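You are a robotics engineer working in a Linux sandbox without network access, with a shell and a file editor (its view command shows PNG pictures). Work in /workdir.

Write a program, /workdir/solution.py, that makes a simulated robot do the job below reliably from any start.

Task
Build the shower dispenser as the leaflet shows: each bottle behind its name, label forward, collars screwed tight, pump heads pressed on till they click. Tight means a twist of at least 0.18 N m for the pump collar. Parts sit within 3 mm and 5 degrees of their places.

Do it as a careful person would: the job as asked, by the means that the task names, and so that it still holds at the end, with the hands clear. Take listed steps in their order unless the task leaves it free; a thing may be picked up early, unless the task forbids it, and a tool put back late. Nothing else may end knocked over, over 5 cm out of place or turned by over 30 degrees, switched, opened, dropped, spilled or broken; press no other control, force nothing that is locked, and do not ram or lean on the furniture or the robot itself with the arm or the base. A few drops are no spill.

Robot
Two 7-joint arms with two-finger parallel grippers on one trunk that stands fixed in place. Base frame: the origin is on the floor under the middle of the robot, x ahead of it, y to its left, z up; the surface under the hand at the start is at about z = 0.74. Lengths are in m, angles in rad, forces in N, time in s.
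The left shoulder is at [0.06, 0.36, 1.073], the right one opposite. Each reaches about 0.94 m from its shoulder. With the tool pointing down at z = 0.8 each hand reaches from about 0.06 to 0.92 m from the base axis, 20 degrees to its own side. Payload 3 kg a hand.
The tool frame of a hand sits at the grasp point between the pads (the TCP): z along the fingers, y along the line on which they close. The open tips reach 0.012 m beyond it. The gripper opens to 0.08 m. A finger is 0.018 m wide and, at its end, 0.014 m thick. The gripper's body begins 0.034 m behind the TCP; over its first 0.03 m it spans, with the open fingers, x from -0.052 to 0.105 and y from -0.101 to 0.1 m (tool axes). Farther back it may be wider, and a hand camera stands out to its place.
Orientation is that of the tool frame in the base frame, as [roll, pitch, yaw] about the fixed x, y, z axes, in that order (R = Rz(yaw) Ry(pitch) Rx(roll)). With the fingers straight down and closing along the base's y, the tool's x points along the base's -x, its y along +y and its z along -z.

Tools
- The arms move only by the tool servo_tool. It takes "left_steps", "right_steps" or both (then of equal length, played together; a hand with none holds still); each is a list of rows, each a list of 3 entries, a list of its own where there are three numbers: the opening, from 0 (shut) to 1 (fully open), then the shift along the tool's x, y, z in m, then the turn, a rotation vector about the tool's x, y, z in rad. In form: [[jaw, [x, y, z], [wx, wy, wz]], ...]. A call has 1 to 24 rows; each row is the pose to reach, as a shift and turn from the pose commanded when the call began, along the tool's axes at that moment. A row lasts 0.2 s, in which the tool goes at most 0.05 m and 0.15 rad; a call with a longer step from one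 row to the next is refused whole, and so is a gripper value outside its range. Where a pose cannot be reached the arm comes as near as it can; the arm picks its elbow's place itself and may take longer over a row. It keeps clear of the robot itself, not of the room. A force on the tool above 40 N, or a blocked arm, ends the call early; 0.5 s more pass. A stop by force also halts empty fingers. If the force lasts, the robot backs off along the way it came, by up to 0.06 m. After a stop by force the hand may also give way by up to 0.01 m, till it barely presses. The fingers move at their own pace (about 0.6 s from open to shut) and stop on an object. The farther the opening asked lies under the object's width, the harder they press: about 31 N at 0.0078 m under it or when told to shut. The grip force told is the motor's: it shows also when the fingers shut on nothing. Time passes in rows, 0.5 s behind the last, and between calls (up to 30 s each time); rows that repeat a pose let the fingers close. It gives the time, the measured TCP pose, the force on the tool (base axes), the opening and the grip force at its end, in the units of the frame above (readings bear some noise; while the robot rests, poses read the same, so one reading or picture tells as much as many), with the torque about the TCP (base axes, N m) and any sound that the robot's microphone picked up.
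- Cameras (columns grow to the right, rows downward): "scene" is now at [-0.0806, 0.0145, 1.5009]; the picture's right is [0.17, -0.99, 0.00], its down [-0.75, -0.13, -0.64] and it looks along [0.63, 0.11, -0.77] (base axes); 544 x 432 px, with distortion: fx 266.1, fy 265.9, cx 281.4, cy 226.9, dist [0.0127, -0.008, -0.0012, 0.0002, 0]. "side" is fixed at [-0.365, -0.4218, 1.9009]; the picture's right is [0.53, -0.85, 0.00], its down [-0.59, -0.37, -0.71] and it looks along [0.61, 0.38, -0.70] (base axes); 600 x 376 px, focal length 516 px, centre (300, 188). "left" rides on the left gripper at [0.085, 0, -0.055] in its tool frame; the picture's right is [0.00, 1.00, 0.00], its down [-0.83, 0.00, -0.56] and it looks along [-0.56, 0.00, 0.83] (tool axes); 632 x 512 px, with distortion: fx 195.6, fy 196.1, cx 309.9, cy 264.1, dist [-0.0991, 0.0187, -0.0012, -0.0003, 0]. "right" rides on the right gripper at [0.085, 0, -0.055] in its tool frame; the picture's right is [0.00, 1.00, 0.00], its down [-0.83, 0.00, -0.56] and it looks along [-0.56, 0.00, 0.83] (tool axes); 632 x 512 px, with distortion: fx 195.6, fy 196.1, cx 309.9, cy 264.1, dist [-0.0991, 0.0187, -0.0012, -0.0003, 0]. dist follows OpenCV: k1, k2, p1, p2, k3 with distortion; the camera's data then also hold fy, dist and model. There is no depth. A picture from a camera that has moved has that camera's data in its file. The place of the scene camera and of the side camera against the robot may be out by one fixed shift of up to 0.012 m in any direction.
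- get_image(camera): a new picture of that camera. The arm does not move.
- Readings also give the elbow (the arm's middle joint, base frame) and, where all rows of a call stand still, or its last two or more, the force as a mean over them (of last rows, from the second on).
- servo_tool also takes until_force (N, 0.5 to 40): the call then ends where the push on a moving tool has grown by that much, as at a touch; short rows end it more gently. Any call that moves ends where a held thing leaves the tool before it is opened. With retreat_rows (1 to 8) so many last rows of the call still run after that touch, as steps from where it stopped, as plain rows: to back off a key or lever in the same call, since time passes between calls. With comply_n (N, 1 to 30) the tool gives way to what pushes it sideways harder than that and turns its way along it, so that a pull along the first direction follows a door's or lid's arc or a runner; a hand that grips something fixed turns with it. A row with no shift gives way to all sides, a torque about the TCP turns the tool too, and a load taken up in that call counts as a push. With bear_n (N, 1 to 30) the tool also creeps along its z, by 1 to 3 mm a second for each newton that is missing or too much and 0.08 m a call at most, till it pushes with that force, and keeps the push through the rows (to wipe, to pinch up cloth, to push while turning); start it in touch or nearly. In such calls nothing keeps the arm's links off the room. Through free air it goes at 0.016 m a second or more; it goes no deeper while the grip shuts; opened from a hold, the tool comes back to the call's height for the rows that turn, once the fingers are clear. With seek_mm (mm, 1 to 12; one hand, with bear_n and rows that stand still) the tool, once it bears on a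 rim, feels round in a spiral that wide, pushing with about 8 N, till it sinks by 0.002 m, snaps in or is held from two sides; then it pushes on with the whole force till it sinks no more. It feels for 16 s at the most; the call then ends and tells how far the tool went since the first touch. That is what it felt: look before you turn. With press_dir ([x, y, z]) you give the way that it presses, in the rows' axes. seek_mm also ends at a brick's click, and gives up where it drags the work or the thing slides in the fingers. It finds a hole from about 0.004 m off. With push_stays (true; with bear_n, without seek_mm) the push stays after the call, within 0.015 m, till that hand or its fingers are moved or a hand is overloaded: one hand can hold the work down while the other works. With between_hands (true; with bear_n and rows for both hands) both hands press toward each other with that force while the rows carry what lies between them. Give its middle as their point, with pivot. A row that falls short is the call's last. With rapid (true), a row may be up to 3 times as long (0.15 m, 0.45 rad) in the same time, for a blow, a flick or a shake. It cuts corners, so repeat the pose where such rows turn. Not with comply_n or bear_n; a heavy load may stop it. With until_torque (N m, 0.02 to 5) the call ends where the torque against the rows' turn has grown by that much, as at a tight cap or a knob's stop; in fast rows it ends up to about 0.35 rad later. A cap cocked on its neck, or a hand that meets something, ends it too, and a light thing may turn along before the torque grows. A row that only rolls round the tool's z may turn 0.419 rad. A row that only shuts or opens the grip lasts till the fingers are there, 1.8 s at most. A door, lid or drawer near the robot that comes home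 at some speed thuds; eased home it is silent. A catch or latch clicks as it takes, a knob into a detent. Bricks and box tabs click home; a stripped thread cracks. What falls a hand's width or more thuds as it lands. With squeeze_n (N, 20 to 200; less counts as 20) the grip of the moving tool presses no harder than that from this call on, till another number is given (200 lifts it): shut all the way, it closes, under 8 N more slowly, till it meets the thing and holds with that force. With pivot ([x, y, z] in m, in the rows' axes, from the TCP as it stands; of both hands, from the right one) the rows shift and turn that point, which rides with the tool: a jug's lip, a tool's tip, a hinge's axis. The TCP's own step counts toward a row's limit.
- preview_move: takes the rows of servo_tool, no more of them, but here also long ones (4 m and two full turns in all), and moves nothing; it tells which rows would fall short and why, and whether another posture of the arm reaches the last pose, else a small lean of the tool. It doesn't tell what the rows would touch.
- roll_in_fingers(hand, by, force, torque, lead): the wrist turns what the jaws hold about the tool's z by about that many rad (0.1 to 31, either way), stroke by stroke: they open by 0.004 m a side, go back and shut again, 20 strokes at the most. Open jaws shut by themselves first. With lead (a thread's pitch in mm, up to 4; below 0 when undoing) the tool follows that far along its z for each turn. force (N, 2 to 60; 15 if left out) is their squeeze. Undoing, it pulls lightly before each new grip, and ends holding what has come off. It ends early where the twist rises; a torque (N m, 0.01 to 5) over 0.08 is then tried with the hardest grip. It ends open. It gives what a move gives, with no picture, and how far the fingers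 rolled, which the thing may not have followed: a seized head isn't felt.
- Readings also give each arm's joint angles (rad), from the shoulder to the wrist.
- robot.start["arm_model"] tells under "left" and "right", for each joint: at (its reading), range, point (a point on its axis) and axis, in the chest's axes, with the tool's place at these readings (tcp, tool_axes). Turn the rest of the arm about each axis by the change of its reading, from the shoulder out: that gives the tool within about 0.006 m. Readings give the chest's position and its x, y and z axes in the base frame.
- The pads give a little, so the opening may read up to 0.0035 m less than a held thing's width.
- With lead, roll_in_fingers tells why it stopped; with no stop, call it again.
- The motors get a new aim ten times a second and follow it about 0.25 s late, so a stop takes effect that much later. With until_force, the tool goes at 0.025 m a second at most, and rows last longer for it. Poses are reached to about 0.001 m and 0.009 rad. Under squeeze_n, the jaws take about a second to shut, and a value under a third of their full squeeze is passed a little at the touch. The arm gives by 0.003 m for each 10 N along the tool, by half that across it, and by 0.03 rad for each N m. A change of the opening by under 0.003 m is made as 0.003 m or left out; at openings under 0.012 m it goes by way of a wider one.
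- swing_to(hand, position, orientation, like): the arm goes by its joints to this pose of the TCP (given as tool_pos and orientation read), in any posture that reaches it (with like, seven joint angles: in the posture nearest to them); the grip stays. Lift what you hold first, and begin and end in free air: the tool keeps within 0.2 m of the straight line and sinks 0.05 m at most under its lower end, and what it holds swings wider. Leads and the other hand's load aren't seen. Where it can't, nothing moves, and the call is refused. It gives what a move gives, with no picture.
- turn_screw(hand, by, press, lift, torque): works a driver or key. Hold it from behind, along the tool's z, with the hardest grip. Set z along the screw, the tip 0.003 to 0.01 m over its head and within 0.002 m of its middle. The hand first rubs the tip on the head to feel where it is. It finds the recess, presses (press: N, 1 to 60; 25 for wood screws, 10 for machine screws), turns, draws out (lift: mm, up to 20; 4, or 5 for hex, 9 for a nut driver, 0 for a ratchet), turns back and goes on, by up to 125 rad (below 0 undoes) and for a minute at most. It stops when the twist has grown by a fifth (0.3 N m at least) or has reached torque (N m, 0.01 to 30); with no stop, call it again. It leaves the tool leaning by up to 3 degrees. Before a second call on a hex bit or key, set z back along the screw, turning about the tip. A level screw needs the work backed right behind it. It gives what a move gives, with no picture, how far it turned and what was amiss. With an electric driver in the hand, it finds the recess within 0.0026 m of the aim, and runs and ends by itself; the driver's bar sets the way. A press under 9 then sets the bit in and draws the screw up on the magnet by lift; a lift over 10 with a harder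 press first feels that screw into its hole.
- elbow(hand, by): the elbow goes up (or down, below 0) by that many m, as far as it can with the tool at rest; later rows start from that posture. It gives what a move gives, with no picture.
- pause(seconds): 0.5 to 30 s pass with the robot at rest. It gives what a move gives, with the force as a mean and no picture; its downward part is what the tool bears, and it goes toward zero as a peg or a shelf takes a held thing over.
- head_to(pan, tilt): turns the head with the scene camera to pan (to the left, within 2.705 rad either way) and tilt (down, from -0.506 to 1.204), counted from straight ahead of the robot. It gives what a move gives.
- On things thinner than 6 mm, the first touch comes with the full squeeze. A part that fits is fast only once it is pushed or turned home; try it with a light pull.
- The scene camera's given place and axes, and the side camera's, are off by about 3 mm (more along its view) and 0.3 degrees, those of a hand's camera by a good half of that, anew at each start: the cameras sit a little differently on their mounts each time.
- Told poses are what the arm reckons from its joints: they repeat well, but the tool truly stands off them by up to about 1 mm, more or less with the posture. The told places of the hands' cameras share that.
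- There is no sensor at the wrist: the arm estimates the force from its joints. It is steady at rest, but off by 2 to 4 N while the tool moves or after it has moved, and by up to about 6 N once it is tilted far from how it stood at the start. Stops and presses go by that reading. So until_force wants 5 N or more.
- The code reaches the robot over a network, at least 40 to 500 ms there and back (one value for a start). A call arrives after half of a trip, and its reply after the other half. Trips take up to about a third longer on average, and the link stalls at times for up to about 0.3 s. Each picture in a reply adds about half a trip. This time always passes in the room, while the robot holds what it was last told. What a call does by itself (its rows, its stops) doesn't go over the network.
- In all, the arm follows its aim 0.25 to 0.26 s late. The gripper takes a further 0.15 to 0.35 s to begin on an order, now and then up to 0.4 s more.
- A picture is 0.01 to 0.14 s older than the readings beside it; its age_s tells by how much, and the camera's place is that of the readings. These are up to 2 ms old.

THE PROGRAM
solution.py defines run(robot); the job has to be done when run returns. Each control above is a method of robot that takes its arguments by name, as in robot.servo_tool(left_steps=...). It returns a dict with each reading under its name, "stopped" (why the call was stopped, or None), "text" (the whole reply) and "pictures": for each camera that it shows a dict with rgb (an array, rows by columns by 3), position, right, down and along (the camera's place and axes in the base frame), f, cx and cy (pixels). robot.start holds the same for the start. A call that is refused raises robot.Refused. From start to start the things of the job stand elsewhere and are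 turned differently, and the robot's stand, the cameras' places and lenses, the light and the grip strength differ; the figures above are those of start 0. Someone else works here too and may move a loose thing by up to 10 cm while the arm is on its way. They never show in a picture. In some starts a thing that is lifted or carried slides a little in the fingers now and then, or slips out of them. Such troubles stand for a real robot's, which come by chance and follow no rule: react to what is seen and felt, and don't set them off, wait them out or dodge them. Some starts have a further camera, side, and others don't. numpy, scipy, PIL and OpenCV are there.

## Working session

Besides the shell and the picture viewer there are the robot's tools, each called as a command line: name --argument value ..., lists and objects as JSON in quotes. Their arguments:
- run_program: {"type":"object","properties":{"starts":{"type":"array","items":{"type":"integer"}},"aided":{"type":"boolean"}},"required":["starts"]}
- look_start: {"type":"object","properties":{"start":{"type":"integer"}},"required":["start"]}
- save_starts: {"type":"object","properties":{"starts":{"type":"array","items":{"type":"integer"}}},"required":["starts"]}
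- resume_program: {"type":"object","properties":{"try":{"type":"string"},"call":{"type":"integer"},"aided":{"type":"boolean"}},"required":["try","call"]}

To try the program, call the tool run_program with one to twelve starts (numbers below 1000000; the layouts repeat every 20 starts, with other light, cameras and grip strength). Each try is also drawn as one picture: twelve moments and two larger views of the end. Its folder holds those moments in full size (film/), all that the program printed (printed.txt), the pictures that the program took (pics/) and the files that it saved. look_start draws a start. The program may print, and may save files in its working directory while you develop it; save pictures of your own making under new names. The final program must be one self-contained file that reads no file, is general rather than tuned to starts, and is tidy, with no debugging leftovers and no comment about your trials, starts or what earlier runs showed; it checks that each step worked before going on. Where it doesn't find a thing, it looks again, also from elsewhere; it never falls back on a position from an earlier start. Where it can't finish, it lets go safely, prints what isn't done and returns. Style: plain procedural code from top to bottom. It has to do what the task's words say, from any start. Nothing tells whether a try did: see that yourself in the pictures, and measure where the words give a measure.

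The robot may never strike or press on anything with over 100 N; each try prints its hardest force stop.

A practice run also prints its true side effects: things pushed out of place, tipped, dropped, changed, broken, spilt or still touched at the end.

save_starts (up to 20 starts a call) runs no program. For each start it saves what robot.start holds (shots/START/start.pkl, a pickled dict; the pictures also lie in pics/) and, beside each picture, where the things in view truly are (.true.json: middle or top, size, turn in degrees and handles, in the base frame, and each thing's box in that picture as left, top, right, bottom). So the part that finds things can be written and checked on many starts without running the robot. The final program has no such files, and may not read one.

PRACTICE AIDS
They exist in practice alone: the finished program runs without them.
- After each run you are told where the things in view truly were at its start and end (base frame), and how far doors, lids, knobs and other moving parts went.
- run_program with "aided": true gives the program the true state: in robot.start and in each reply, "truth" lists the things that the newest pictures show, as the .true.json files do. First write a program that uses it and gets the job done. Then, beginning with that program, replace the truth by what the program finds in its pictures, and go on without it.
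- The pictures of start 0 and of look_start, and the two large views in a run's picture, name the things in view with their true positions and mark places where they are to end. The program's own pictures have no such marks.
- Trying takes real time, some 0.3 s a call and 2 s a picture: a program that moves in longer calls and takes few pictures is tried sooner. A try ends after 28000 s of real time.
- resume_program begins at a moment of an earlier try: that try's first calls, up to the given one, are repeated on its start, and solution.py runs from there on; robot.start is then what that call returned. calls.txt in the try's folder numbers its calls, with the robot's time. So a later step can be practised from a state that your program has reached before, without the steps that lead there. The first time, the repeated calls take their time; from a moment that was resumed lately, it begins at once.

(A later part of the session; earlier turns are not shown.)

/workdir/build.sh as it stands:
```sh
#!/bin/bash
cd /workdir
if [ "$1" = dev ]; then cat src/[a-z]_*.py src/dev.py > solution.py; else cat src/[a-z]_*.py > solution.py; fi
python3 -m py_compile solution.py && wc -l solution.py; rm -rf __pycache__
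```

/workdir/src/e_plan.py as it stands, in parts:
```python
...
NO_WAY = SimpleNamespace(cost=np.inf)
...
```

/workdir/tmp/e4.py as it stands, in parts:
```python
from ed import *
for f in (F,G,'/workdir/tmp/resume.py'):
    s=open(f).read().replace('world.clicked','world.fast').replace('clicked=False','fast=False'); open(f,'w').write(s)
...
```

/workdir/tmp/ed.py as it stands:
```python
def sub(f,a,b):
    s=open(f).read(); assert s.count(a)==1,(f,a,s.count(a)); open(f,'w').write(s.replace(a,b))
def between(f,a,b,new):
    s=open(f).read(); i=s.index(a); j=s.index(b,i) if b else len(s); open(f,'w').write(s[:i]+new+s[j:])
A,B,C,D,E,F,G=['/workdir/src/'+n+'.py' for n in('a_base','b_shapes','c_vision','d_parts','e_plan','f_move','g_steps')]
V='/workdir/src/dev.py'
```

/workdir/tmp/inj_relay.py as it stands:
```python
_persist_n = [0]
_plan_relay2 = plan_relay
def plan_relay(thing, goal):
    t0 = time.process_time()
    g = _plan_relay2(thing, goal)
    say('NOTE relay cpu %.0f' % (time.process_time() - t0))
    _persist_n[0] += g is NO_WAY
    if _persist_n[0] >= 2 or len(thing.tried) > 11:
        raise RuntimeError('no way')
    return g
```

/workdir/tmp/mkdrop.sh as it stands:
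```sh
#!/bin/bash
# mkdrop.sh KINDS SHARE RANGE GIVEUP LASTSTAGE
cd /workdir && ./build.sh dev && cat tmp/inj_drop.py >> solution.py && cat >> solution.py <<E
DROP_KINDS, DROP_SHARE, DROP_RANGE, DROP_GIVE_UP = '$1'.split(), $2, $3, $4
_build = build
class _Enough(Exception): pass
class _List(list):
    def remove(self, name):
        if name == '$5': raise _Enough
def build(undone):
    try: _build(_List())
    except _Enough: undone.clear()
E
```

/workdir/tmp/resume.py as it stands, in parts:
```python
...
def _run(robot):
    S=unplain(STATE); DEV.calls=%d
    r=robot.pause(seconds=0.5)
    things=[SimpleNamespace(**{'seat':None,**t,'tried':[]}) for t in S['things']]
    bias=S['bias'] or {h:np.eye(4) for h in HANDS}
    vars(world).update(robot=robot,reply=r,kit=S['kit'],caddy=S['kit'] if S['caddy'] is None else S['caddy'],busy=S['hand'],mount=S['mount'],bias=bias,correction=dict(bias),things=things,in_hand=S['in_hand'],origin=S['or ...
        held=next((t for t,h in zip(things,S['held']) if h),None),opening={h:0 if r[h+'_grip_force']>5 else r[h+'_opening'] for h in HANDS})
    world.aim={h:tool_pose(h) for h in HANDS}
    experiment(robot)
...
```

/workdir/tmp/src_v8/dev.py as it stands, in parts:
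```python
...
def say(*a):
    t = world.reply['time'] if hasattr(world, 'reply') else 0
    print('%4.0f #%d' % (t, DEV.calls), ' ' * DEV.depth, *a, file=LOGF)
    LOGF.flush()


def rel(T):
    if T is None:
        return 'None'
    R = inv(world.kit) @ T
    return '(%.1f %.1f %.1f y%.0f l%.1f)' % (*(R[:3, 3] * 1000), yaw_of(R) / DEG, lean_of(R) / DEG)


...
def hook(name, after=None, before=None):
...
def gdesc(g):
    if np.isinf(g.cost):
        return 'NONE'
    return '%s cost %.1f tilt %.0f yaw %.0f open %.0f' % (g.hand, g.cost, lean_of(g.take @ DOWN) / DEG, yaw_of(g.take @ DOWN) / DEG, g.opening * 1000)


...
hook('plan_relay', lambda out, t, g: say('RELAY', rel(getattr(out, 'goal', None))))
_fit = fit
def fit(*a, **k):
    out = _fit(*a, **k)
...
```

```bash
cd /workdir && cat src/b_shapes.py; cat tmp/h.py
```

```text
# ---------------------------------------------------------------- the kit and the hand

SLOTS = (-0.068, 0.0, 0.068)
POSTS = (-0.105, 0.105)
RACK = box(0.036, 0.1696, 0, 0.0798, shift(0.06, -0.24))
FIXTURES = [RACK] + [box(0.05, 0.007, 0, 0.008, shift(-0.14, y)) for y in (-0.034, 0.034)]
LEAFLET = box(0.4, 1.2, 0, 0.3, shift(0.42))
BOARD = model(0.006, [box(0.319, 0.699, -0.012, 0, shift(-0.03))] + FIXTURES,
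              marks=[box(0.3126, 0.6926, 0, 0, shift(-0.03))])
CADDY = model(0.006, [box(0.062, 0.236, 0, 0.0297)] + [rod(0.0078, 0.0297, 0.13, shift(0, y)) for y in POSTS],
              marks=[box(0.0395, 0.0476, 0.0297, 0.0297, shift(0, y)) for y in SLOTS])
SPOUT = shift(z=0.0137) @ spin(y=-90 * DEG)
SHAPES = {
    'bottle': model(0.003, [box(0.0374, 0.0454, 0, 0.0948), rod(0.0259, 0.0948, 0.1162)],
                    marks=[ring(0.0175, 0.1162)]),
    'bar': model(0.004, [box(0.0397, 0.2355, 0, 0.008)],
                 marks=[ring(0.0289, 0.008, shift(0, y)) for y in SLOTS]
                 + [ring(0.0092, 0.008, shift(0, y)) for y in POSTS]),
    'pump': model(0.002, [rod(0.0117, 0.078, 0.0961)],
                  [rod(0.0047, 0, 0.05), rod(0.0152, 0.055, 0.0765), rod(0.0251, 0.0765, 0.078),
                   rod(0.0068, 0.0961, 0.1031)], [ring(0.0251, 0.078), ring(0.0052, 0.1041)]),
    'collar': model(0.002, [], [rod(0.034, 0.0008, 0.0138)],
                    [ring(0.0332, 0.0003), ring(0.0334, 0.0143), ring(0.0129, 0.0143), ring(0.0262, 0.0003)]),
    'head': model(0.002, [], [rod(0.0203, 0, 0.0168), rod(0.0052, 0.009, 0.0276, SPOUT)],
                  [ring(0.0202, 0), ring(0.0072, 0), ring(0.0179, 0.0181),
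                   ring(0.0052, 0.0103, SPOUT), ring(0.0052, 0.0276, SPOUT)]),
}
LABEL = rims(box(0.0474, 0.0381, 0.0189, 0.0189, shift(z=0.057) @ spin(y=-90 * DEG)), 0.003)
LABELLED = dict(SHAPES['bottle'], edges=np.vstack([SHAPES['bottle']['edges'], LABEL]))


def shape_of(thing):
    """A part's model; a bottle's has the label once it is known on which face that is."""
    return LABELLED if thing.label_weight >= 0.5 else SHAPES[thing.kind]


def grip(tip, width, ways, spare=0.024, ahead=0.0, across=0.0):
    """A way to hold a part: the height of the finger tips over its foot, its width there, the turns of the
    hand about it in degrees, how much wider the jaws open, and how far off its axis they take it."""
    return SimpleNamespace(spot=(ahead, across, tip), width=width, ways=ways, spare=spare)


ANY = range(0, 360, 5)
PAST_SPOUT = [way + turn for way in (0, 180) for turn in (0, -10, 10, -20, 20, -28, 28)]

# The first grip of a kind is the best; the others serve where room is short, the bar's last one by two holes.
GRIPS = {
    'bottle': [grip(0.097, 0.026, ANY)],
    'bar': [grip(tip, 0.04, [90, 270]) for tip in (-0.005, 0.0015)]
           + [grip(0.002, 0.0454, [0, 180], 0.009, across=0.034)],
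    'pump': [grip(0.08, 0.012, ANY)],
    'collar': [grip(0.002, 0.034, ANY, 0.016), grip(0.004, 0.034, ANY, 0.016, ahead=-0.006)],
    'head': [grip(0.002, 0.0204, ways, 0.016) for ways in ([0, 180], PAST_SPOUT)]
            + [grip(0.005, 0.0204, PAST_SPOUT, 0.016, ahead=-0.005)],
}
# A bottle that has fallen over may also be taken by its body, if need be by its upper edges alone;
# a collar or a head by its foot, which leaves the fingers room to tip it.
FALLEN_GRIPS = {
    'bottle': [grip(tip, width, [way + turn for turn in (0, 180, -10, 10, 170, 190)[:6 if ahead else 2]], ahead=ahead)
               for ahead in (0, -0.017, 0.017) for tip in (0.07, 0.04, 0.012)
               for width, way in ((0.0454, 0), (0.0374, 90))],
    'collar': [grip(-0.01, 0.034, ANY, 0.016)],
    'head': [grip(-0.009, 0.0204, ANY, 0.016, ahead) for ahead in (-0.003, 0.003)],
}
# The small parts, each with the leans in degrees from which it settles by itself on its side and on its foot.
SMALL = {'collar': (100, 35), 'head': (110, 20)}

# alike: turns after which the part looks the same
# seat: height of its foot in the dispenser, over the board
# above: how far over its seat it is lined up
# slack: how far over its seat it may be let go
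KINDS = {
    'bottle': SimpleNamespace(alike=[0], seat=0.007, above=0.03, slack=0.004),
    'bar': SimpleNamespace(alike=[0, 180], seat=0.102, above=0.035, slack=0.005),
    'pump': SimpleNamespace(alike=ANY, seat=0.047, above=0.084, slack=0.005),
    'collar': SimpleNamespace(alike=ANY, seat=0.12, above=0.036, slack=0.02),
    'head': SimpleNamespace(alike=[0], seat=0.143, above=0.015, slack=0.0065),
}
SCREWED_SEAT = 0.114
PITCH = 0.003

# Where parts are kept in the kit.
STORES = {'bar': [shift(-0.14, 0, 0.008)], 'pump': [shift(0.06, y, 0.004) for y in (-0.18, -0.24, -0.3)]}


def toppled(kind, turn, lean):
    """A part turned about its axis and tipped over by so many degrees, resting on the ground."""
    points = np.vstack([rims(solid, 0.001) for solid in SHAPES[kind]['solids']] + [SHAPES[kind]['edges']])[:, :3]
    T = spin(y=lean * DEG) @ spin(z=turn * DEG)
    x, y, _ = T[:3, 2] * points[:, 2].max() / 2
    return shift(-x, -y, -apply(T, points)[:, 2].min()) @ T


# How parts can rest on the ground, the likeliest first: standing, upside down, lying, leaning on something.
RESTS = {
    'bottle': [[np.eye(4)], [toppled('bottle', turn, 90) for turn in (0, 90)],
               [toppled('bottle', turn, lean) for turn in (0, 90) for lean in (*range(12, 85, 11), 101, 112)],
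               [toppled('bottle', turn, 90) for turn in (22, 45, 68, 112, 135, 158)]],
    'bar': [[np.eye(4)], [shift(z=0.008)]],
    'pump': [[toppled('pump', 0, lean) for lean in (82.5, 109)],
             [toppled('pump', 0, lean) for lean in range(10, 75, 9)]],
    'collar': [[np.eye(4)], [toppled('collar', 0, 180)], [toppled('collar', 0, 90)],
               [toppled('collar', 0, lean) for lean in (18, 32, 50, 70, 110, 130, 148, 162)]],
    'head': [[np.eye(4)], [toppled('head', 0, 180)], [toppled('head', turn, 90) for turn in (-106, 106, 0)]],
}

# The outline of one black finger pad as the hand's camera sees it, from the pad's gripping face.
PAD = np.vstack([line_points(a, b, 0.0005) for a, b in (
    ((-0.009, 0.002, -0.0054), (-0.009, 0.0065, -0.0054)),
    ((0.009, 0.002, 0.0092), (0.009, 0.007, 0.0092)),
    ((-0.007, 0.008, -0.006), (0.006, 0.008, -0.006)),
    ((0.0089, 0.0094, -0.004), (0.0089, 0.0093, 0.007)))])


def pad_edges(opening):
    edges = carried(shift(y=opening / 2), PAD)
    return np.vstack([edges, edges * [1, -1, 1, 1, -1, 1]])


def hand_solids(opening):
    """What of the hand can stand in its own camera's way."""
    tips = [box(0.019, 0.015, -0.0065, 0.0095, shift(y=s * (opening / 2 + 0.007))) for s in (1, -1)]
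    roots = [box(0.022, 0.024, -0.04, -0.003, shift(y=s * (opening / 2 + 0.019))) for s in (1, -1)]
    return tips + roots + [box(0.05, 0.22, -0.1, -0.029)]


def shell(x0, x1, y0, y1, z0, z1, step):
    """Points on the sides and the leading face of a block in the tool frame."""
    P = grid(*[np.linspace(a, b, int((b - a) / step) + 2) for a, b in ((x0, x1), (y0, y1), (z0, z1))])
    return P[np.isin(P[:, 0], (x0, x1)) | np.isin(P[:, 1], (y0, y1)) | (P[:, 2] == z1)]


PALM = np.vstack([shell(-0.024, 0.024, -0.104, 0.104, -0.1, -0.034, 0.01),
                  shell(-0.033, 0.033, -0.035, 0.035, -0.115, -0.08, 0.012),
                  shell(-0.045, 0.045, -0.045, 0.045, -0.2, -0.115, 0.02),
                  shell(-0.053, -0.03, -0.017, 0.017, -0.086, -0.044, 0.012),
                  shell(0.06, 0.113, -0.015, 0.015, -0.087, -0.05, 0.01)])
FINGER = np.vstack([grid(np.linspace(-0.009, 0.009, 5), np.linspace(0, 0.014 + 0.26 * (0.012 - z), 4), [z])
                    for z in np.linspace(0.012, -0.034, 10)])


def hand_points(opening):
    finger = FINGER + [0, opening / 2, 0]
    return np.vstack([PALM, finger, finger * [1, -1, 1]])
import sys,os,pickle,time,glob
os.environ.setdefault('OPENBLAS_NUM_THREADS','1')
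sys.path[:0]=['/workdir/tmp']
from logs import load,pic,mont
for f in sorted(glob.glob('/workdir/src/[a-z]_*.py')): exec(compile(open(f).read(),f,'exec'),globals())
cv2.setNumThreads(1)
np.set_printoptions(precision=2,suppress=True,linewidth=200)
def mk(e):
    p=pic(e); v=make_view(p,e['hand'],e['T'],e['opening']); v['rgb']=p['rgb']; v['tag']=e['tag']; return v
def kit_true(L):
    C=[t for e in L if 'pic' in e for t in e['truth'] if t['name']=='locking bar'][0]['centre']; return shift(C[0]+.14,C[1],.752)
def told(L): return {h:[inv(e['T'])@camera_pose(e['pic']) for e in L if 'pic' in e and e['hand']==h][0] for h in HANDS}
def draw(v,Es,crop=None,scale=3,pad=12):
    uvs=[pixels(v,apply(inv(camera_of(v)),E[:,:3])) for E in Es]; uv=np.vstack(uvs)
    if crop is None: crop=np.r_[np.maximum(uv.min(0)-pad,0),np.minimum(uv.max(0)+pad,[632,512])].astype(int)
    x0,y0,x1,y1=crop; im=cv2.resize(v['rgb'][y0:y1,x0:x1],None,fx=scale,fy=scale,interpolation=cv2.INTER_CUBIC)
    for uv,col in zip(uvs,[(255,0,0),(0,255,255),(255,255,0),(0,255,0),(255,0,255)]*9):
        for p in (uv-[x0,y0]+0.5)*scale-0.5: cv2.circle(im,(int(round(p[0])),int(round(p[1]))),1 if scale>1.5 else 0,col,-1)
    return im[::-1,::-1]
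NAME={'bottle':'bottle','bar':'locking bar','pump':'dispenser pump','collar':'pump collar','head':'pump head'}
def true_things(truth):
    out=[]
    for e in truth:
        for k,n in NAME.items():
            if n in e['name']:
                T=shift(e['centre'][0],e['centre'][1],e['foot_top_z'][0])@spin(z=(e['yaw']+90)*DEG)
                out.append(SimpleNamespace(kind=k,name=e['name'],pose=T@shift(0.0085) if k=='head' else T,tilt=e['tilt']))
    return out
def restore(e):
    """world as it was at a logged picture; gives the view (aligned)"""
    world.kit=e['kit']; world.caddy=e.get('caddy',e['kit']); world.mount=dict(e['mount']); world.things=[SimpleNamespace(**{**t,'tried':[]}) for t in e['things']]
    world.held=next((t for t,h in zip(world.things,e['held']) if h),None); world.in_hand=e['in_hand']; world.busy=e['hand']
    v=mk(e)
    if world.held: world.held.pose=v['tool']@world.in_hand
    if world.kit is not None: align(v)
    if world.held: world.held.pose=v['tool']@world.in_hand
    return v
def at(L,n): return next(e for e in L if 'pic' in e and e['n']==n)
```

```bash
cd /workdir/tmp && python3 - <<'E'
from ed import *
sub(V,"_fit = fit\n","""def _pushed(out, t):
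    say('NOTE PUSH', 'NONE' if out is NO_WAY else '%s top %s slide %s' % (gdesc(SimpleNamespace(**{**vars(out), 'take': t.pose @ out.take})), out.by_top, out.slide[:2, 3] * 1000), rel(t.pose))
hook('plan_push', _pushed)
_fit = fit
""")
sub('/workdir/tmp/resume.py',"fast=False,width","fast=False,relayed=False,width")
open('inj_relay.py','w').write('''_persist_n = [0]
_plan_relay2 = plan_relay
def plan_relay(thing, goal):
    t0 = time.process_time()
    g = _plan_relay2(thing, goal)
    say('NOTE relay cpu %.0f' % (time.process_time() - t0))
    if len(thing.tried) > 11:
        raise RuntimeError('too many')
    return g
_plan_push2 = plan_push
def plan_push(thing):
    t0 = time.process_time()
    g = _plan_push2(thing)
    say('NOTE push cpu %.0f' % (time.process_time() - t0))
    _persist_n[0] += g is NO_WAY
    if _persist_n[0] >= 2:
        raise RuntimeError('no way')
    return g
''')
E
cat inj_relay.py | head -3; cat t12.py; cat t65.py; grep -n "_persist_n" inj_drop.py; ls ../runs | tail -40 | head -30
```

```text
_persist_n = [0]
_plan_relay2 = plan_relay
def plan_relay(thing, goal):
from h import *
import json
def layout(s):
    tj=json.load(open(glob.glob(f'/workdir/shots/{s}/pics/*scene.true.json')[0])); al={}
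    for f in glob.glob(f'/workdir/shots/{s}/pics/*.true.json'):
        tj=json.load(open(f)); tj=tj if isinstance(tj,list) else tj[[k for k in tj if isinstance(tj[k],list)][0]]
        for t in tj:
            if 'foot_top_z' in t: al[t['name'],tuple(t['centre'])]=t
    T=true_things(al.values())
    for t in T: t.slot=None; t.hue=None; t.last_seen=None; t.tried=[]
    world.things=T; C=of_kind('bar')[0].pose; world.kit=world.caddy=shift(C[0,3]+.14,C[1,3],.752); world.busy='left'; world.held=None
    M=shift(.085,0,-.055); M[:3,:3]=np.array([[0,1,0],[-.83,0,-.56],[-.56,0,.83]]).T; world.mount={h:M for h in HANDS}
def desc(t,g):
    if np.isinf(g.cost): return 'NONE'
    return '%s%.0f'%(g.hand[0],g.cost)+('t%.0f'%(lean_of(g.take@DOWN)/DEG) if lean_of(g.take@DOWN)>.01 else '')+('a' if abs(grip_frame(g.take,np.eye(4))[:3,1]@g.take[:3,3])>.002 else '')
def easiest(k,slot): return min((t for t in of_kind(k) if t.slot is None),key=lambda t:plan_grasp(t,seat_of(k,slot),KINDS[k].alike).cost)
if __name__=='__main__':
  for s in range(20):
    layout(s); out=[]; t0=time.time()
    def do(t,slot):
        goal=world.kit@shift(0,SLOTS[slot],KINDS[t.kind].seat); g=plan_grasp(t,goal,KINDS[t.kind].alike); world.busy=getattr(g,'hand','right'); out.append(desc(t,g) if np.isfinite(g.cost) else 'RELAY:'+desc(t,plan_relay(t,goal))); t.pose=goal; t.slot=slot
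    for i,n in enumerate(('gel','cond','sham')): do([t for t in world.things if n in t.name][0],i)
    do(of_kind('bar')[0],1)
    for k in('pump','collar','head'):
        out.append('|')
        for slot in(2,1,0):
            do(easiest(k,slot),slot)
            if k=='head': h,T=plan_press(in_slot(k,slot).pose[:3,3]+[0,0,.034]); out[-1]+='/'+h[0]; world.busy=h
            if k=='collar':
                h,lo,hi=plan_strokes(in_slot(k,slot)); world.busy=h; out[-1]+='/%s%.0f'%(h[0],(hi-lo)/DEG); in_slot(k,slot).pose[2,3]-=.006
    print(s,world.kit[:2,3],*out,'%.0fs'%(time.time()-t0),flush=True)
from t63 import *
N=int(sys.argv[1]); rng=np.random.default_rng(int(sys.argv[2]))
only=eval(sys.argv[3]) if len(sys.argv)>3 else None
bad=0
def at_(T): return '(%.0f %.0f)'%tuple((inv(world.kit)@T)[:2,3]*1000)
for i in range(N):
    s=(i*7+int(sys.argv[2]))%20; kind=('collar','head')[rng.integers(2)]; done=rng.integers(3)
    t=stage(s,kind,done); slot=2-done; goal=seat_of(kind,slot)
    f=0 if rng.uniform()<.3 else rng.uniform()**2
    p=t.pose[:3,3]*(1-f)+f*goal[:3,3]
    rs=RESTS[kind][rng.integers(0,3)]; rest=rs[rng.integers(len(rs))]
    PTS=SHAPES[kind]['edges'][:,:3]
    for _ in range(3000):
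        a,r=rng.uniform(0,6.28),rng.uniform(.0,.1)
        pose=shift(p[0]+r*np.cos(a),p[1]+r*np.sin(a),.752)@spin(z=rng.uniform(0,6.28))@rest
        if ground(apply(pose,np.array([[0,0,.01]])),-.005)[0]>.75 and clearance(apply(pose,PTS),obstacles(t))>0.0005: break
    else: continue
    if only and i not in only: continue
    t.pose=pose; R=inv(world.kit)@pose; out=[]; t0=time.time(); r2=np.random.default_rng(i)
    for _ in range(10):
        g=NO_WAY if must_stand_up(t) else plan_grasp(t,goal,KINDS[kind].alike)
        if g is not NO_WAY: out.append(desc(t,g)); break
        g=plan_relay(t,goal)
        if g is NO_WAY:
            g=plan_push(t)
            if g is NO_WAY: out.append('BAD'); break
            out.append('PT'[int(g.by_top)]+'%s%d%s'%(g.hand[0],g.opening*1000,at_(g.goal)))
        else: out.append('R%s%.0f%sl%.0f'%(g.hand[0],g.cost,at_(g.goal),lean_of(g.goal)/DEG))
        t.tried.append(g)
        T=g.goal; l=lean_of(T); want=round(l/(90*DEG))*90*DEG
        if abs(l-want)>.01:
            ax=np.cross([0,0,1],T[:3,2]); ax/=norm(ax); T=shift(*T[:3,3])@spin(*ax*(want-l))@shift(*-T[:3,3])@T
            if kind=='head' and abs(want-90*DEG)<.1 and abs(roll_of(T))<50: T=T@spin(z=(r2.choice([-106,106])-roll_of(T))*DEG)
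            T=shift(z=.752-apply(T,PTS)[:,2].min())@T
        t.pose=shift(*T[:3,3]+[*r2.normal(0,.002,2),0])@spin(z=r2.normal(0,.08))@shift(*-T[:3,3])@T
    else: out.append('BAD loop')
    bad+='BAD' in out[-1]
    if len(out)>1 or 'BAD' in out[-1]: print(i,s,kind,done,at_(pose),'lean',round(lean_of(R)/DEG),*out,'%.0fs'%(time.time()-t0),flush=True)
print('bad',bad)
045_start340
045_start341
045_start342
045_start343
045_start344
045_start347
046_start1010
046_start1011
046_start1012
046_start1013
046_start1014
046_start1015
046_start1016
046_start1017
046_start1018
046_start1019
046_start1022
046_start1024
047_start350
047_start351
047_start352
047_start353
048_start354
048_start355
048_start356
048_start357
048_start358
048_start359
049_start1030
049_start1031
```

```bash
cd /workdir && timeout 570 python3 tmp/t12.py 2>&1 | tail -50
```

```text
0 [0.56 0.1 ] l1 l0 l0 r2 | r0 r0 r1 | r3t5/r125 r3/r200 r2/r125 | r2/r r3/r r4/r 9s
1 [0.61 0.15] l0 l0 l0 r2 | r2t10 r1 r2 | r4t5/l120 r4t5/r200 r4/r120 | r3t10/l r3/r r4/r 17s
2 [0.76 0.05] l2t10 l1t5 l0 l3 | r3t25 r2t15 r2t10 | r4t20/l120 r6t10/l200 r2t10/r120 | r4t25/l r3t15/l r2t5/r 26s
3 [0.71 0.  ] l1t5 l0 l0 l3 | r1t5 r0 r0 | r2/r125 r3t5/r200 r2t10/r120 | r2/l r1/r r1/r 10s
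4 [0.76 0.  ] l2t15 l1t5 l1 l3t5 | r2t15 r1t10 r1t5 | r3t15/l125 r3t5/r200 r2t10/r125 | r3t15/l r2t5/r r1/r 13s
5 [0.61 0.05] l1 l1 l0 r2 | r0 r0 r0 | r3t5/r120 r3t10/r200 r5t10/r125 | r1/r r1/r r1/r 21s
6 [0.61 0.05] l2 l0 l1 r2 | r0 r0 r0 | r3t10/r120 r3t5/r200 r2t10/r125 | r1/r r1/r r3/r 10s
7 [0.66 0.  ] l1 l0 l0 l3 | r0 r0 r0 | r1/r120 r3t5/r200 r2t10/r120 | r1/r r1/r r2/r 10s
8 [0.66 0.  ] l2 l0 l0 l3 | r0 r0 r0 | r1/r120 r3t5/r200 r2t10/r120 | r1/r r1/r r2/r 10s
9 [ 0.56 -0.05] l2 l0 l0 l2 | r0 r0 r0 | r2t10/r125 r3/r200 r1/r120 | r1/r r2/r r2/r 9s
10 [0.66 0.15] l0 l1 l0 l3 | r3t20 r2t10 r2 | r6t15/l125 r3t5/l200 r5t5/r125 | r6t20/l r5t5/l r5/r 24s
11 [0.66 0.1 ] l1 l0 l0 r2 | r1t10 r0 r1 | r4t10/l125 r3/r200 r1/r125 | r3t10/l r1/r r2/r 10s
12 [0.61 0.05] l0 l0 l0 r2 | r0 r0 r0 | r1/r120 r5t5/r200 r2t10/r125 | r1/r r2/r r1/r 16s
13 [0.71 0.05] l1 l0 l0 r3 | r2t10 r1t5 r0 | r2t10/l120 r3t5/r200 r2t10/r125 | r3t10/l r1/r r2/r 12s
14 [0.61 0.05] l0 l0 l2 r2 | r0 r0 r0 | r1/r120 r6t5/r200 r1/r125 | r1/r r2/r r2/r 22s
15 [0.66 0.05] l0 l0 l0 r2 | r0 r0 r0 | r1/r125 r2/r200 r4t20/r120 | r1/r r1/r r1/r 14s
16 [0.71 0.1 ] l1 l0 l0 l3 | r3t20 r1t10 r1 | r5t20/l125 r3t5/l200 r10t25a/r120 | r5t20/l r3t10/l r2/r 32s
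17 [0.61 0.  ] l0 l0 l0 l2 | r0 r0 r0 | r1/r125 r3/r200 r1/r125 | r1/r r2/r r1/r 17s
18 [ 0.61 -0.05] l2 l0 l0 l2 | r0 r0 r0 | r1/r120 r3t5/r200 r2t10/r120 | r1/r r1/r r2/r 10s
19 [0.61 0.15] l1 l0 l0 r2 | r2t10 r1 r2 | r6t5/l120 r8t5a/r200 r4t10/r120 | r3t10/l r3/r r4/r 31s
```

```bash
cd /workdir && bash tmp/mkdrop.sh "collar head" 0.4 "(0.0,1.0)" 3 none && cat tmp/inj_relay.py >> solution.py && python3 -m py_compile solution.py && tail -30 solution.py | head -12; rm -rf __pycache__; df -h . | tail -1
```

```text
2000 solution.py
        DROP.failed = getattr(DROP, 'failed', 0) + 1
        if DROP.failed >= DROP_GIVE_UP:
            raise RuntimeError('not found')
DROP_KINDS, DROP_SHARE, DROP_RANGE, DROP_GIVE_UP = 'collar head'.split(), 0.4, (0.0,1.0), 3
_build = build
class _Enough(Exception): pass
class _List(list):
    def remove(self, name):
        if name == 'none': raise _Enough
def build(undone):
    try: _build(_List())
    except _Enough: undone.clear()
/dev/vda        252G  9.9G   72G  13% /
```

run_program --starts '[360,361,362,363,364,365]' --aided true

```text
start 360: the program ran to its end; ended at 1714 s after 648 calls; force stops 0; side effects: none; picture: runs/050_start360/film.png
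truly, at the start (base frame, m): locking bar middle [0.42, 0.1, 0.764], turned -90.0 degrees; square shampoo bottle middle [0.534, 0.339, 0.81], turned -100.0 degrees; dispenser pump middle [0.62, -0.08, 0.808], turned -90.0 degrees; square conditioner bottle middle [0.62, 0.28, 0.81], turned -90.0 degrees; dispenser pump middle [0.62, -0.14, 0.808], turned -90.0 degrees; square shower gel bottle middle [0.602, 0.388, 0.81], turned 88.0 degrees; dispenser pump middle [0.62, -0.2, 0.808], turned -90.0 degrees; pump collar middle [0.53, -0.075, 0.759], turned -90.0 degrees; pump head middle [0.436, -0.075, 0.761], turned -90.0 degrees; pump collar middle [0.53, -0.141, 0.759], turned -90.0 degrees; pump head middle [0.436, -0.141, 0.761], turned -90.0 degrees; pump collar middle [0.53, -0.207, 0.759], turned -90.0 degrees; pump head middle [0.467, -0.184, 0.761], turned 123.0 degrees; letter box door of flat 8 middle [0.392, -0.496, 1.007], turned to 0.0 degrees (shut 0.0, open 88.0); letter flap of flat 8 middle [0.392, -0.496, 1.04], turned to -0.0 degrees (shut 0.0, open 80.0); letter box lock of flat 7 middle [0.562, -0.51, 0.99], turned to 0.0 degrees (shut 0.0, open 90.0)
truly, at the end (base frame, m): locking bar middle [0.56, 0.1, 0.858], turned -90.0 degrees; square shampoo bottle middle [0.56, 0.168, 0.817], turned -92.0 degrees; dispenser pump middle [0.56, 0.169, 0.851], turned -92.0 degrees; square conditioner bottle middle [0.56, 0.1, 0.817], turned -92.0 degrees; dispenser pump middle [0.56, 0.1, 0.851], turned -94.0 degrees; square shower gel bottle middle [0.56, 0.032, 0.817], turned -90.0 degrees; dispenser pump middle [0.561, 0.032, 0.851], turned -31.0 degrees; pump collar middle [0.56, 0.168, 0.873], turned -59.0 degrees; pump head middle [0.436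, -0.075, 0.761], turned -90.0 degrees; pump collar middle [0.56, 0.1, 0.873], turned -36.0 degrees; pump head middle [0.436, -0.141, 0.761], turned -90.0 degrees; pump collar middle [0.454, 0.678, 0.757], turned -55.0 degrees; pump head middle [0.467, -0.184, 0.761], turned 123.0 degrees; grey work board middle [0.53, 0.1, 0.786], turned -90.0 degrees; dispenser caddy middle [0.56, 0.1, 0.817], turned -90.0 degrees; shower dispenser leaflet middle [0.871, -0.001, 0.873], turned -93.0 degrees
truly, parts that move: letter box door of flat 8 turns from 0 (shut) to 88 (open) degrees: 0 at the start, 0 to 0 on the way, 0 at the end; letter flap of flat 8 turns from 0 (shut) to 80 (open) degrees: -0 at the start, -0 to -0 on the way, -0 at the end; letter box lock of flat 7 turns from 0 (shut) to 90 (open) degrees: 0 at the start, 0 to 0 on the way, 0 at the end; letter flap of flat 7 turns from 0 (shut) to 80 (open) degrees: -0 at the start, -0 to -0 on the way, -0 at the end; letter box door of flat 6 turns from 0 (shut) to 88 (open) degrees: 0 at the start, 0 to 0 on the way, 0 at the end; letter box door of flat 7 turns from 0 (shut) to 88 (open) degrees: 0 at the start, 0 to 0 on the way, 0 at the end
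CRASH RuntimeError('too many')

start 361: the program ran to its end; ended at 1404 s after 687 calls; force stops 0; side effects: none; picture: runs/050_start361/film.png
truly, at the start (base frame, m): locking bar middle [0.47, 0.15, 0.764], turned -90.0 degrees; square shampoo bottle middle [0.57, 0.4, 0.81], turned -90.0 degrees; dispenser pump middle [0.67, -0.03, 0.808], turned -90.0 degrees; square conditioner bottle middle [0.67, 0.33, 0.81], turned -90.0 degrees; dispenser pump middle [0.67, -0.09, 0.808], turned -90.0 degrees; square shower gel bottle middle [0.67, 0.44, 0.81], turned -90.0 degrees; dispenser pump middle [0.67, -0.15, 0.808], turned -90.0 degrees; pump collar middle [0.58, -0.025, 0.759], turned -90.0 degrees; pump head middle [0.486, -0.025, 0.761], turned -90.0 degrees; pump collar middle [0.58, -0.091, 0.759], turned -90.0 degrees; pump head middle [0.486, -0.091, 0.761], turned -90.0 degrees; pump collar middle [0.58, -0.157, 0.759], turned -90.0 degrees; pump head middle [0.48, -0.169, 0.761], turned -95.0 degrees; letter flap of flat 8 middle [0.442, -0.446, 1.04], turned to -0.0 degrees (shut 0.0, open 80.0); letter box door of flat 8 middle [0.442, -0.446, 1.007], turned to 0.0 degrees (shut 0.0, open 88.0); letter box door of flat 6 middle [0.442, -0.446, 1.132], turned to 0.0 degrees (shut 0.0, open 88.0)
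truly, at the end (base frame, m): locking bar middle [0.61, 0.15, 0.858], turned -90.0 degrees; square shampoo bottle middle [0.611, 0.217, 0.817], turned -90.0 degrees; dispenser pump middle [0.611, 0.217, 0.851], turned -62.0 degrees; square conditioner bottle middle [0.61, 0.15, 0.817], turned -92.0 degrees; dispenser pump middle [0.61, 0.15, 0.851], turned -82.0 degrees; square shower gel bottle middle [0.611, 0.082, 0.817], turned -90.0 degrees; dispenser pump middle [0.611, 0.082, 0.851], turned -32.0 degrees; pump collar middle [0.611, 0.217, 0.873], turned -78.0 degrees; pump head middle [0.486, -0.025, 0.761], turned -90.0 degrees; pump collar middle [0.607, 0.088, 0.893], turned -99.0 degrees; pump head middle [0.486, -0.091, 0.761], turned -90.0 degrees; pump collar middle [0.61, 0.15, 0.873], turned -104.0 degrees; pump head middle [0.48, -0.169, 0.761], turned -95.0 degrees; dispenser caddy middle [0.61, 0.15, 0.817], turned -90.0 degrees; grey work board middle [0.58, 0.15, 0.786], turned -90.0 degrees; letter flap of flat 8 middle [0.442, -0.446, 1.04], turned to -0.0 degrees (shut 0.0, open 80.0)
truly, parts that move: letter flap of flat 8 turns from 0 (shut) to 80 (open) degrees: -0 at the start, -0 to -0 on the way, -0 at the end; letter box door of flat 8 turns from 0 (shut) to 88 (open) degrees: 0 at the start, 0 to 0 on the way, 0 at the end; letter box door of flat 6 turns from 0 (shut) to 88 (open) degrees: 0 at the start, 0 to 0 on the way, 0 at the end; letter box lock of flat 7 turns from 0 (shut) to 90 (open) degrees: 0 at the start, 0 to 0 on the way, 0 at the end; letter flap of flat 7 turns from 0 (shut) to 80 (open) degrees: -0 at the start, -0 to -0 on the way, -0 at the end; letter box door of flat 7 turns from 0 (shut) to 88 (open) degrees: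 0 at the start, 0 to 0 on the way, 0 at the end
CRASH RuntimeError('too many')

start 362: the program ran to its end; ended at 1940 s after 1031 calls; force stops 1, the hardest at 42 N; side effects: none; picture: runs/050_start362/film.png
truly, at the start (base frame, m): locking bar middle [0.62, 0.05, 0.764], turned -90.0 degrees; square shampoo bottle middle [0.72, 0.3, 0.81], turned -90.0 degrees; dispenser pump middle [0.82, -0.13, 0.808], turned -90.0 degrees; square conditioner bottle middle [0.82, 0.23, 0.81], turned -90.0 degrees; dispenser pump middle [0.82, -0.19, 0.808], turned -90.0 degrees; square shower gel bottle middle [0.832, 0.355, 0.81], turned 2.0 degrees; dispenser pump middle [0.82, -0.25, 0.808], turned -90.0 degrees; pump collar middle [0.73, -0.125, 0.759], turned -90.0 degrees; pump head middle [0.636, -0.125, 0.761], turned -90.0 degrees; pump collar middle [0.739, -0.184, 0.759], turned -84.0 degrees; pump head middle [0.636, -0.191, 0.761], turned -90.0 degrees; pump collar middle [0.739, -0.274, 0.759], turned -63.0 degrees; pump head middle [0.636, -0.257, 0.761], turned -90.0 degrees; letter box lock of flat 6 middle [0.492, -0.56, 1.115], turned to 0.0 degrees (shut 0.0, open 90.0); letter flap of flat 8 middle [0.592, -0.546, 1.04], turned to -0.0 degrees (shut 0.0, open 80.0); letter box lock of flat 8 middle [0.492, -0.56, 0.99], turned to 0.0 degrees (shut 0.0, open 90.0)
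truly, at the end (base frame, m): locking bar middle [0.758, 0.053, 0.876], turned -105.0 degrees; square shampoo bottle middle [0.772, 0.122, 0.842], turned -126.0 degrees; dispenser pump middle [0.74, -0.013, 0.86], turned -94.0 degrees; square conditioner bottle middle [0.753, 0.054, 0.833], turned -98.0 degrees; dispenser pump middle [0.776, 0.12, 0.875], turned -118.0 degrees; square shower gel bottle middle [0.739, -0.012, 0.826], turned -98.0 degrees; dispenser pump middle [0.756, 0.053, 0.867], turned -100.0 degrees; pump collar middle [0.759, 0.051, 0.889], turned -108.0 degrees; pump head middle [0.678, 0.075, 0.76], turned 92.0 degrees; pump collar middle [0.742, -0.014, 0.882], turned 121.0 degrees; pump head middle [0.713, 0.148, 0.76], turned 66.0 degrees; pump collar middle [0.778, 0.118, 0.897], turned -74.0 degrees; pump head middle [0.782, 0.125, 0.929], turned 178.0 degrees; dispenser caddy middle [0.747, 0.056, 0.817], turned -98.0 degrees; grey work board middle [0.73, 0.05, 0.786], turned -90.0 degrees; shower dispenser leaflet middle [1.092, 0.133, 0.873], turned -71.0 degrees
truly, parts that move: letter box lock of flat 6 turns from 0 (shut) to 90 (open) degrees: 0 at the start, 0 to 0 on the way, 0 at the end; letter flap of flat 8 turns from 0 (shut) to 80 (open) degrees: -0 at the start, -0 to -0 on the way, -0 at the end; letter box lock of flat 8 turns from 0 (shut) to 90 (open) degrees: 0 at the start, 0 to 0 on the way, 0 at the end; letter box door of flat 7 turns from 0 (shut) to 88 (open) degrees: 0 at the start, 0 to 0 on the way, 0 at the end; letter box door of flat 8 turns from 0 (shut) to 88 (open) degrees: 0 at the start, 0 to 0 on the way, 0 at the end; letter box door of flat 6 turns from 0 (shut) to 88 (open) degrees: 0 at the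 start, 0 to 0 on the way, 0 at the end; letter box door of flat 5 turns from 0 (shut) to 88 (open) degrees: 0 at the start, 0 to 0 on the way, 0 at the end; letter flap of flat 5 turns from 0 (shut) to 80 (open) degrees: -0 at the start, -0 to -0 on the way, -0 at the end
CRASH RuntimeError('not found')

start 363: the program ran to its end; ended at 1139 s after 489 calls; force stops 0; side effects: none; picture: runs/050_start363/film.png
truly, at the start (base frame, m): locking bar middle [0.57, 0.0, 0.764], turned -90.0 degrees; square shampoo bottle middle [0.665, 0.237, 0.81], turned -69.0 degrees; dispenser pump middle [0.77, -0.18, 0.808], turned -90.0 degrees; square conditioner bottle middle [0.77, 0.18, 0.81], turned -90.0 degrees; dispenser pump middle [0.77, -0.24, 0.808], turned -90.0 degrees; square shower gel bottle middle [0.77, 0.29, 0.81], turned -90.0 degrees; dispenser pump middle [0.77, -0.3, 0.808], turned -90.0 degrees; pump collar middle [0.68, -0.175, 0.759], turned -90.0 degrees; pump head middle [0.586, -0.175, 0.761], turned -90.0 degrees; pump collar middle [0.68, -0.241, 0.759], turned -90.0 degrees; pump head middle [0.586, -0.241, 0.761], turned -90.0 degrees; pump collar middle [0.68, -0.307, 0.759], turned -90.0 degrees; pump head middle [0.586, -0.307, 0.761], turned -90.0 degrees; letter box door of flat 6 middle [0.542, -0.596, 1.132], turned to 0.0 degrees (shut 0.0, open 88.0); letter flap of flat 6 middle [0.542, -0.596, 1.165], turned to -0.0 degrees (shut 0.0, open 80.0); letter flap of flat 8 middle [0.542, -0.596, 1.04], turned to -0.0 degrees (shut 0.0, open 80.0)
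truly, at the end (base frame, m): locking bar middle [0.71, 0.0, 0.858], turned -90.0 degrees; square shampoo bottle middle [0.71, 0.068, 0.817], turned -92.0 degrees; dispenser pump middle [0.711, -0.069, 0.851], turned -90.0 degrees; square conditioner bottle middle [0.711, 0.0, 0.817], turned -90.0 degrees; dispenser pump middle [0.709, 0.069, 0.851], turned -91.0 degrees; square shower gel bottle middle [0.711, -0.068, 0.817], turned -90.0 degrees; dispenser pump middle [0.711, 0.0, 0.851], turned -90.0 degrees; pump collar middle [0.635, -0.158, 0.759], turned -25.0 degrees; pump head middle [0.586, -0.175, 0.761], turned -90.0 degrees; pump collar middle [0.692, -0.136, 0.759], turned -93.0 degrees; pump head middle [0.586, -0.241, 0.761], turned -90.0 degrees; pump collar middle [0.71, 0.068, 0.873], turned -103.0 degrees; pump head middle [0.586, -0.307, 0.761], turned -90.0 degrees; grey work board middle [0.68, 0.0, 0.786], turned -90.0 degrees; dispenser caddy middle [0.71, 0.0, 0.817], turned -90.0 degrees; shower dispenser leaflet middle [1.015, -0.011, 0.873], turned -87.0 degrees
truly, parts that move: letter box door of flat 6 turns from 0 (shut) to 88 (open) degrees: 0 at the start, 0 to 0 on the way, 0 at the end; letter flap of flat 6 turns from 0 (shut) to 80 (open) degrees: -0 at the start, -0 to -0 on the way, -0 at the end; letter flap of flat 8 turns from 0 (shut) to 80 (open) degrees: -0 at the start, -0 to -0 on the way, -0 at the end; letter box lock of flat 7 turns from 0 (shut) to 90 (open) degrees: 0 at the start, 0 to 0 on the way, 0 at the end; letter flap of flat 7 turns from 0 (shut) to 80 (open) degrees: -0 at the start, -0 to -0 on the way, -0 at the end; letter box door of flat 8 turns from 0 (shut) to 88 (open) degrees: 0 at the start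, 0 to 0 on the way, 0 at the end; letter box door of flat 7 turns from 0 (shut) to 88 (open) degrees: 0 at the start, 0 to 0 on the way, 0 at the end
CRASH RuntimeError('too many')

start 364: the program ran to its end; ended at 1640 s after 756 calls; force stops 0; side effects: none; picture: runs/050_start364/film.png
truly, at the start (base frame, m): locking bar middle [0.62, 0.0, 0.764], turned -90.0 degrees; square shampoo bottle middle [0.706, 0.239, 0.81], turned 178.0 degrees; dispenser pump middle [0.82, -0.18, 0.808], turned -90.0 degrees; square conditioner bottle middle [0.82, 0.18, 0.81], turned -90.0 degrees; dispenser pump middle [0.82, -0.24, 0.808], turned -90.0 degrees; square shower gel bottle middle [0.82, 0.29, 0.81], turned -90.0 degrees; dispenser pump middle [0.82, -0.3, 0.808], turned -90.0 degrees; pump collar middle [0.73, -0.175, 0.759], turned -90.0 degrees; pump head middle [0.641, -0.155, 0.761], turned -90.0 degrees; pump collar middle [0.73, -0.241, 0.759], turned -90.0 degrees; pump head middle [0.636, -0.241, 0.761], turned -90.0 degrees; pump collar middle [0.73, -0.307, 0.759], turned -90.0 degrees; pump head middle [0.636, -0.307, 0.761], turned -90.0 degrees; letter box lock of flat 6 middle [0.492, -0.61, 1.115], turned to 0.0 degrees (shut 0.0, open 90.0); letter box door of flat 6 middle [0.592, -0.596, 1.132], turned to 0.0 degrees (shut 0.0, open 88.0); dispenser caddy middle [0.76, 0.0, 0.817], turned -90.0 degrees
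truly, at the end (base frame, m): locking bar middle [0.761, 0.0, 0.858], turned -90.0 degrees; square shampoo bottle middle [0.761, 0.068, 0.817], turned -90.0 degrees; dispenser pump middle [0.76, -0.068, 0.851], turned -44.0 degrees; square conditioner bottle middle [0.761, 0.001, 0.817], turned -90.0 degrees; dispenser pump middle [0.76, 0.068, 0.851], turned -76.0 degrees; square shower gel bottle middle [0.76, -0.068, 0.817], turned -92.0 degrees; dispenser pump middle [0.76, 0.001, 0.851], turned -100.0 degrees; pump collar middle [0.761, 0.001, 0.873], turned -67.0 degrees; pump head middle [0.752, 0.001, 0.904], turned -91.0 degrees; pump collar middle [0.76, -0.068, 0.873], turned 22.0 degrees; pump head middle [0.614, 0.252, 0.771], turned -110.0 degrees; pump collar middle [0.761, 0.068, 0.873], turned -98.0 degrees; pump head middle [0.751, 0.068, 0.904], turned -89.0 degrees; dispenser caddy middle [0.76, 0.0, 0.817], turned -90.0 degrees; grey work board middle [0.73, 0.0, 0.786], turned -90.0 degrees
truly, parts that move: letter box lock of flat 6 turns from 0 (shut) to 90 (open) degrees: 0 at the start, 0 to 0 on the way, 0 at the end; letter box door of flat 6 turns from 0 (shut) to 88 (open) degrees: 0 at the start, 0 to 0 on the way, 0 at the end; letter flap of flat 6 turns from 0 (shut) to 80 (open) degrees: -0 at the start, -0 to -0 on the way, -0 at the end; letter flap of flat 7 turns from 0 (shut) to 80 (open) degrees: -0 at the start, -0 to -0 on the way, -0 at the end; letter flap of flat 8 turns from 0 (shut) to 80 (open) degrees: -0 at the start, -0 to -0 on the way, -0 at the end; letter box door of flat 8 turns from 0 (shut) to 88 (open) degrees: 0 at the start, 0 to 0 on the way, 0 at the end; letter box door of flat 7 turns from 0 (shut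) to 88 (open) degrees: 0 at the start, 0 to 0 on the way, 0 at the end; letter box door of flat 5 turns from 0 (shut) to 88 (open) degrees: 0 at the start, 0 to 0 on the way, 0 at the end
Stopped: the arm does not reach. Not done: bottles, locking bar, pumps, collars, pump heads.
The hand is not clear of the work: the arm does not reach.

start 365: the program ran to its end; ended at 1360 s after 610 calls; force stops 0; side effects: none; picture: runs/050_start365/film.png
truly, at the start (base frame, m): locking bar middle [0.47, 0.05, 0.764], turned -90.0 degrees; square shampoo bottle middle [0.57, 0.3, 0.81], turned -90.0 degrees; dispenser pump middle [0.67, -0.13, 0.808], turned -90.0 degrees; square conditioner bottle middle [0.658, 0.238, 0.81], turned 87.0 degrees; dispenser pump middle [0.67, -0.19, 0.808], turned -90.0 degrees; square shower gel bottle middle [0.665, 0.316, 0.81], turned 37.0 degrees; dispenser pump middle [0.67, -0.25, 0.808], turned -90.0 degrees; pump collar middle [0.581, -0.107, 0.759], turned -55.0 degrees; pump head middle [0.486, -0.125, 0.761], turned -90.0 degrees; pump collar middle [0.58, -0.191, 0.759], turned -90.0 degrees; pump head middle [0.486, -0.191, 0.761], turned -90.0 degrees; pump collar middle [0.595, -0.246, 0.759], turned -169.0 degrees; pump head middle [0.486, -0.257, 0.761], turned -90.0 degrees; letter flap of flat 8 middle [0.442, -0.546, 1.04], turned to -0.0 degrees (shut 0.0, open 80.0); letter box door of flat 6 middle [0.442, -0.546, 1.132], turned to 0.0 degrees (shut 0.0, open 88.0); letter box door of flat 8 middle [0.442, -0.546, 1.007], turned to 0.0 degrees (shut 0.0, open 88.0)
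truly, at the end (base frame, m): locking bar middle [0.611, 0.05, 0.858], turned -90.0 degrees; square shampoo bottle middle [0.611, 0.119, 0.817], turned -90.0 degrees; dispenser pump middle [0.611, 0.118, 0.851], turned -91.0 degrees; square conditioner bottle middle [0.611, 0.051, 0.817], turned -90.0 degrees; dispenser pump middle [0.611, 0.051, 0.851], turned -106.0 degrees; square shower gel bottle middle [0.611, -0.017, 0.817], turned -90.0 degrees; dispenser pump middle [0.611, -0.017, 0.851], turned -89.0 degrees; pump collar middle [0.611, 0.051, 0.873], turned -53.0 degrees; pump head middle [0.602, 0.118, 0.904], turned -90.0 degrees; pump collar middle [0.611, -0.017, 0.873], turned 96.0 degrees; pump head middle [0.603, -0.017, 0.904], turned -90.0 degrees; pump collar middle [0.611, 0.119, 0.873], turned -134.0 degrees; pump head middle [0.602, 0.052, 0.904], turned -92.0 degrees; letter flap of flat 8 middle [0.442, -0.546, 1.04], turned to -0.0 degrees (shut 0.0, open 80.0); letter box door of flat 8 middle [0.442, -0.546, 1.007], turned to 0.0 degrees (shut 0.0, open 88.0); letter box door of flat 6 middle [0.442, -0.546, 1.132], turned to 0.0 degrees (shut 0.0, open 88.0)
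truly, parts that move: letter flap of flat 8 turns from 0 (shut) to 80 (open) degrees: -0 at the start, -0 to -0 on the way, -0 at the end; letter box door of flat 6 turns from 0 (shut) to 88 (open) degrees: 0 at the start, 0 to 0 on the way, 0 at the end; letter box door of flat 8 turns from 0 (shut) to 88 (open) degrees: 0 at the start, 0 to 0 on the way, 0 at the end; letter box lock of flat 7 turns from 0 (shut) to 90 (open) degrees: 0 at the start, 0 to 0 on the way, 0 at the end; letter flap of flat 7 turns from 0 (shut) to 80 (open) degrees: -0 at the start, -0 to -0 on the way, -0 at the end; letter box door of flat 7 turns from 0 (shut) to 88 (open) degrees: 0 at the start, 0 to 0 on the way, 0 at the end
```

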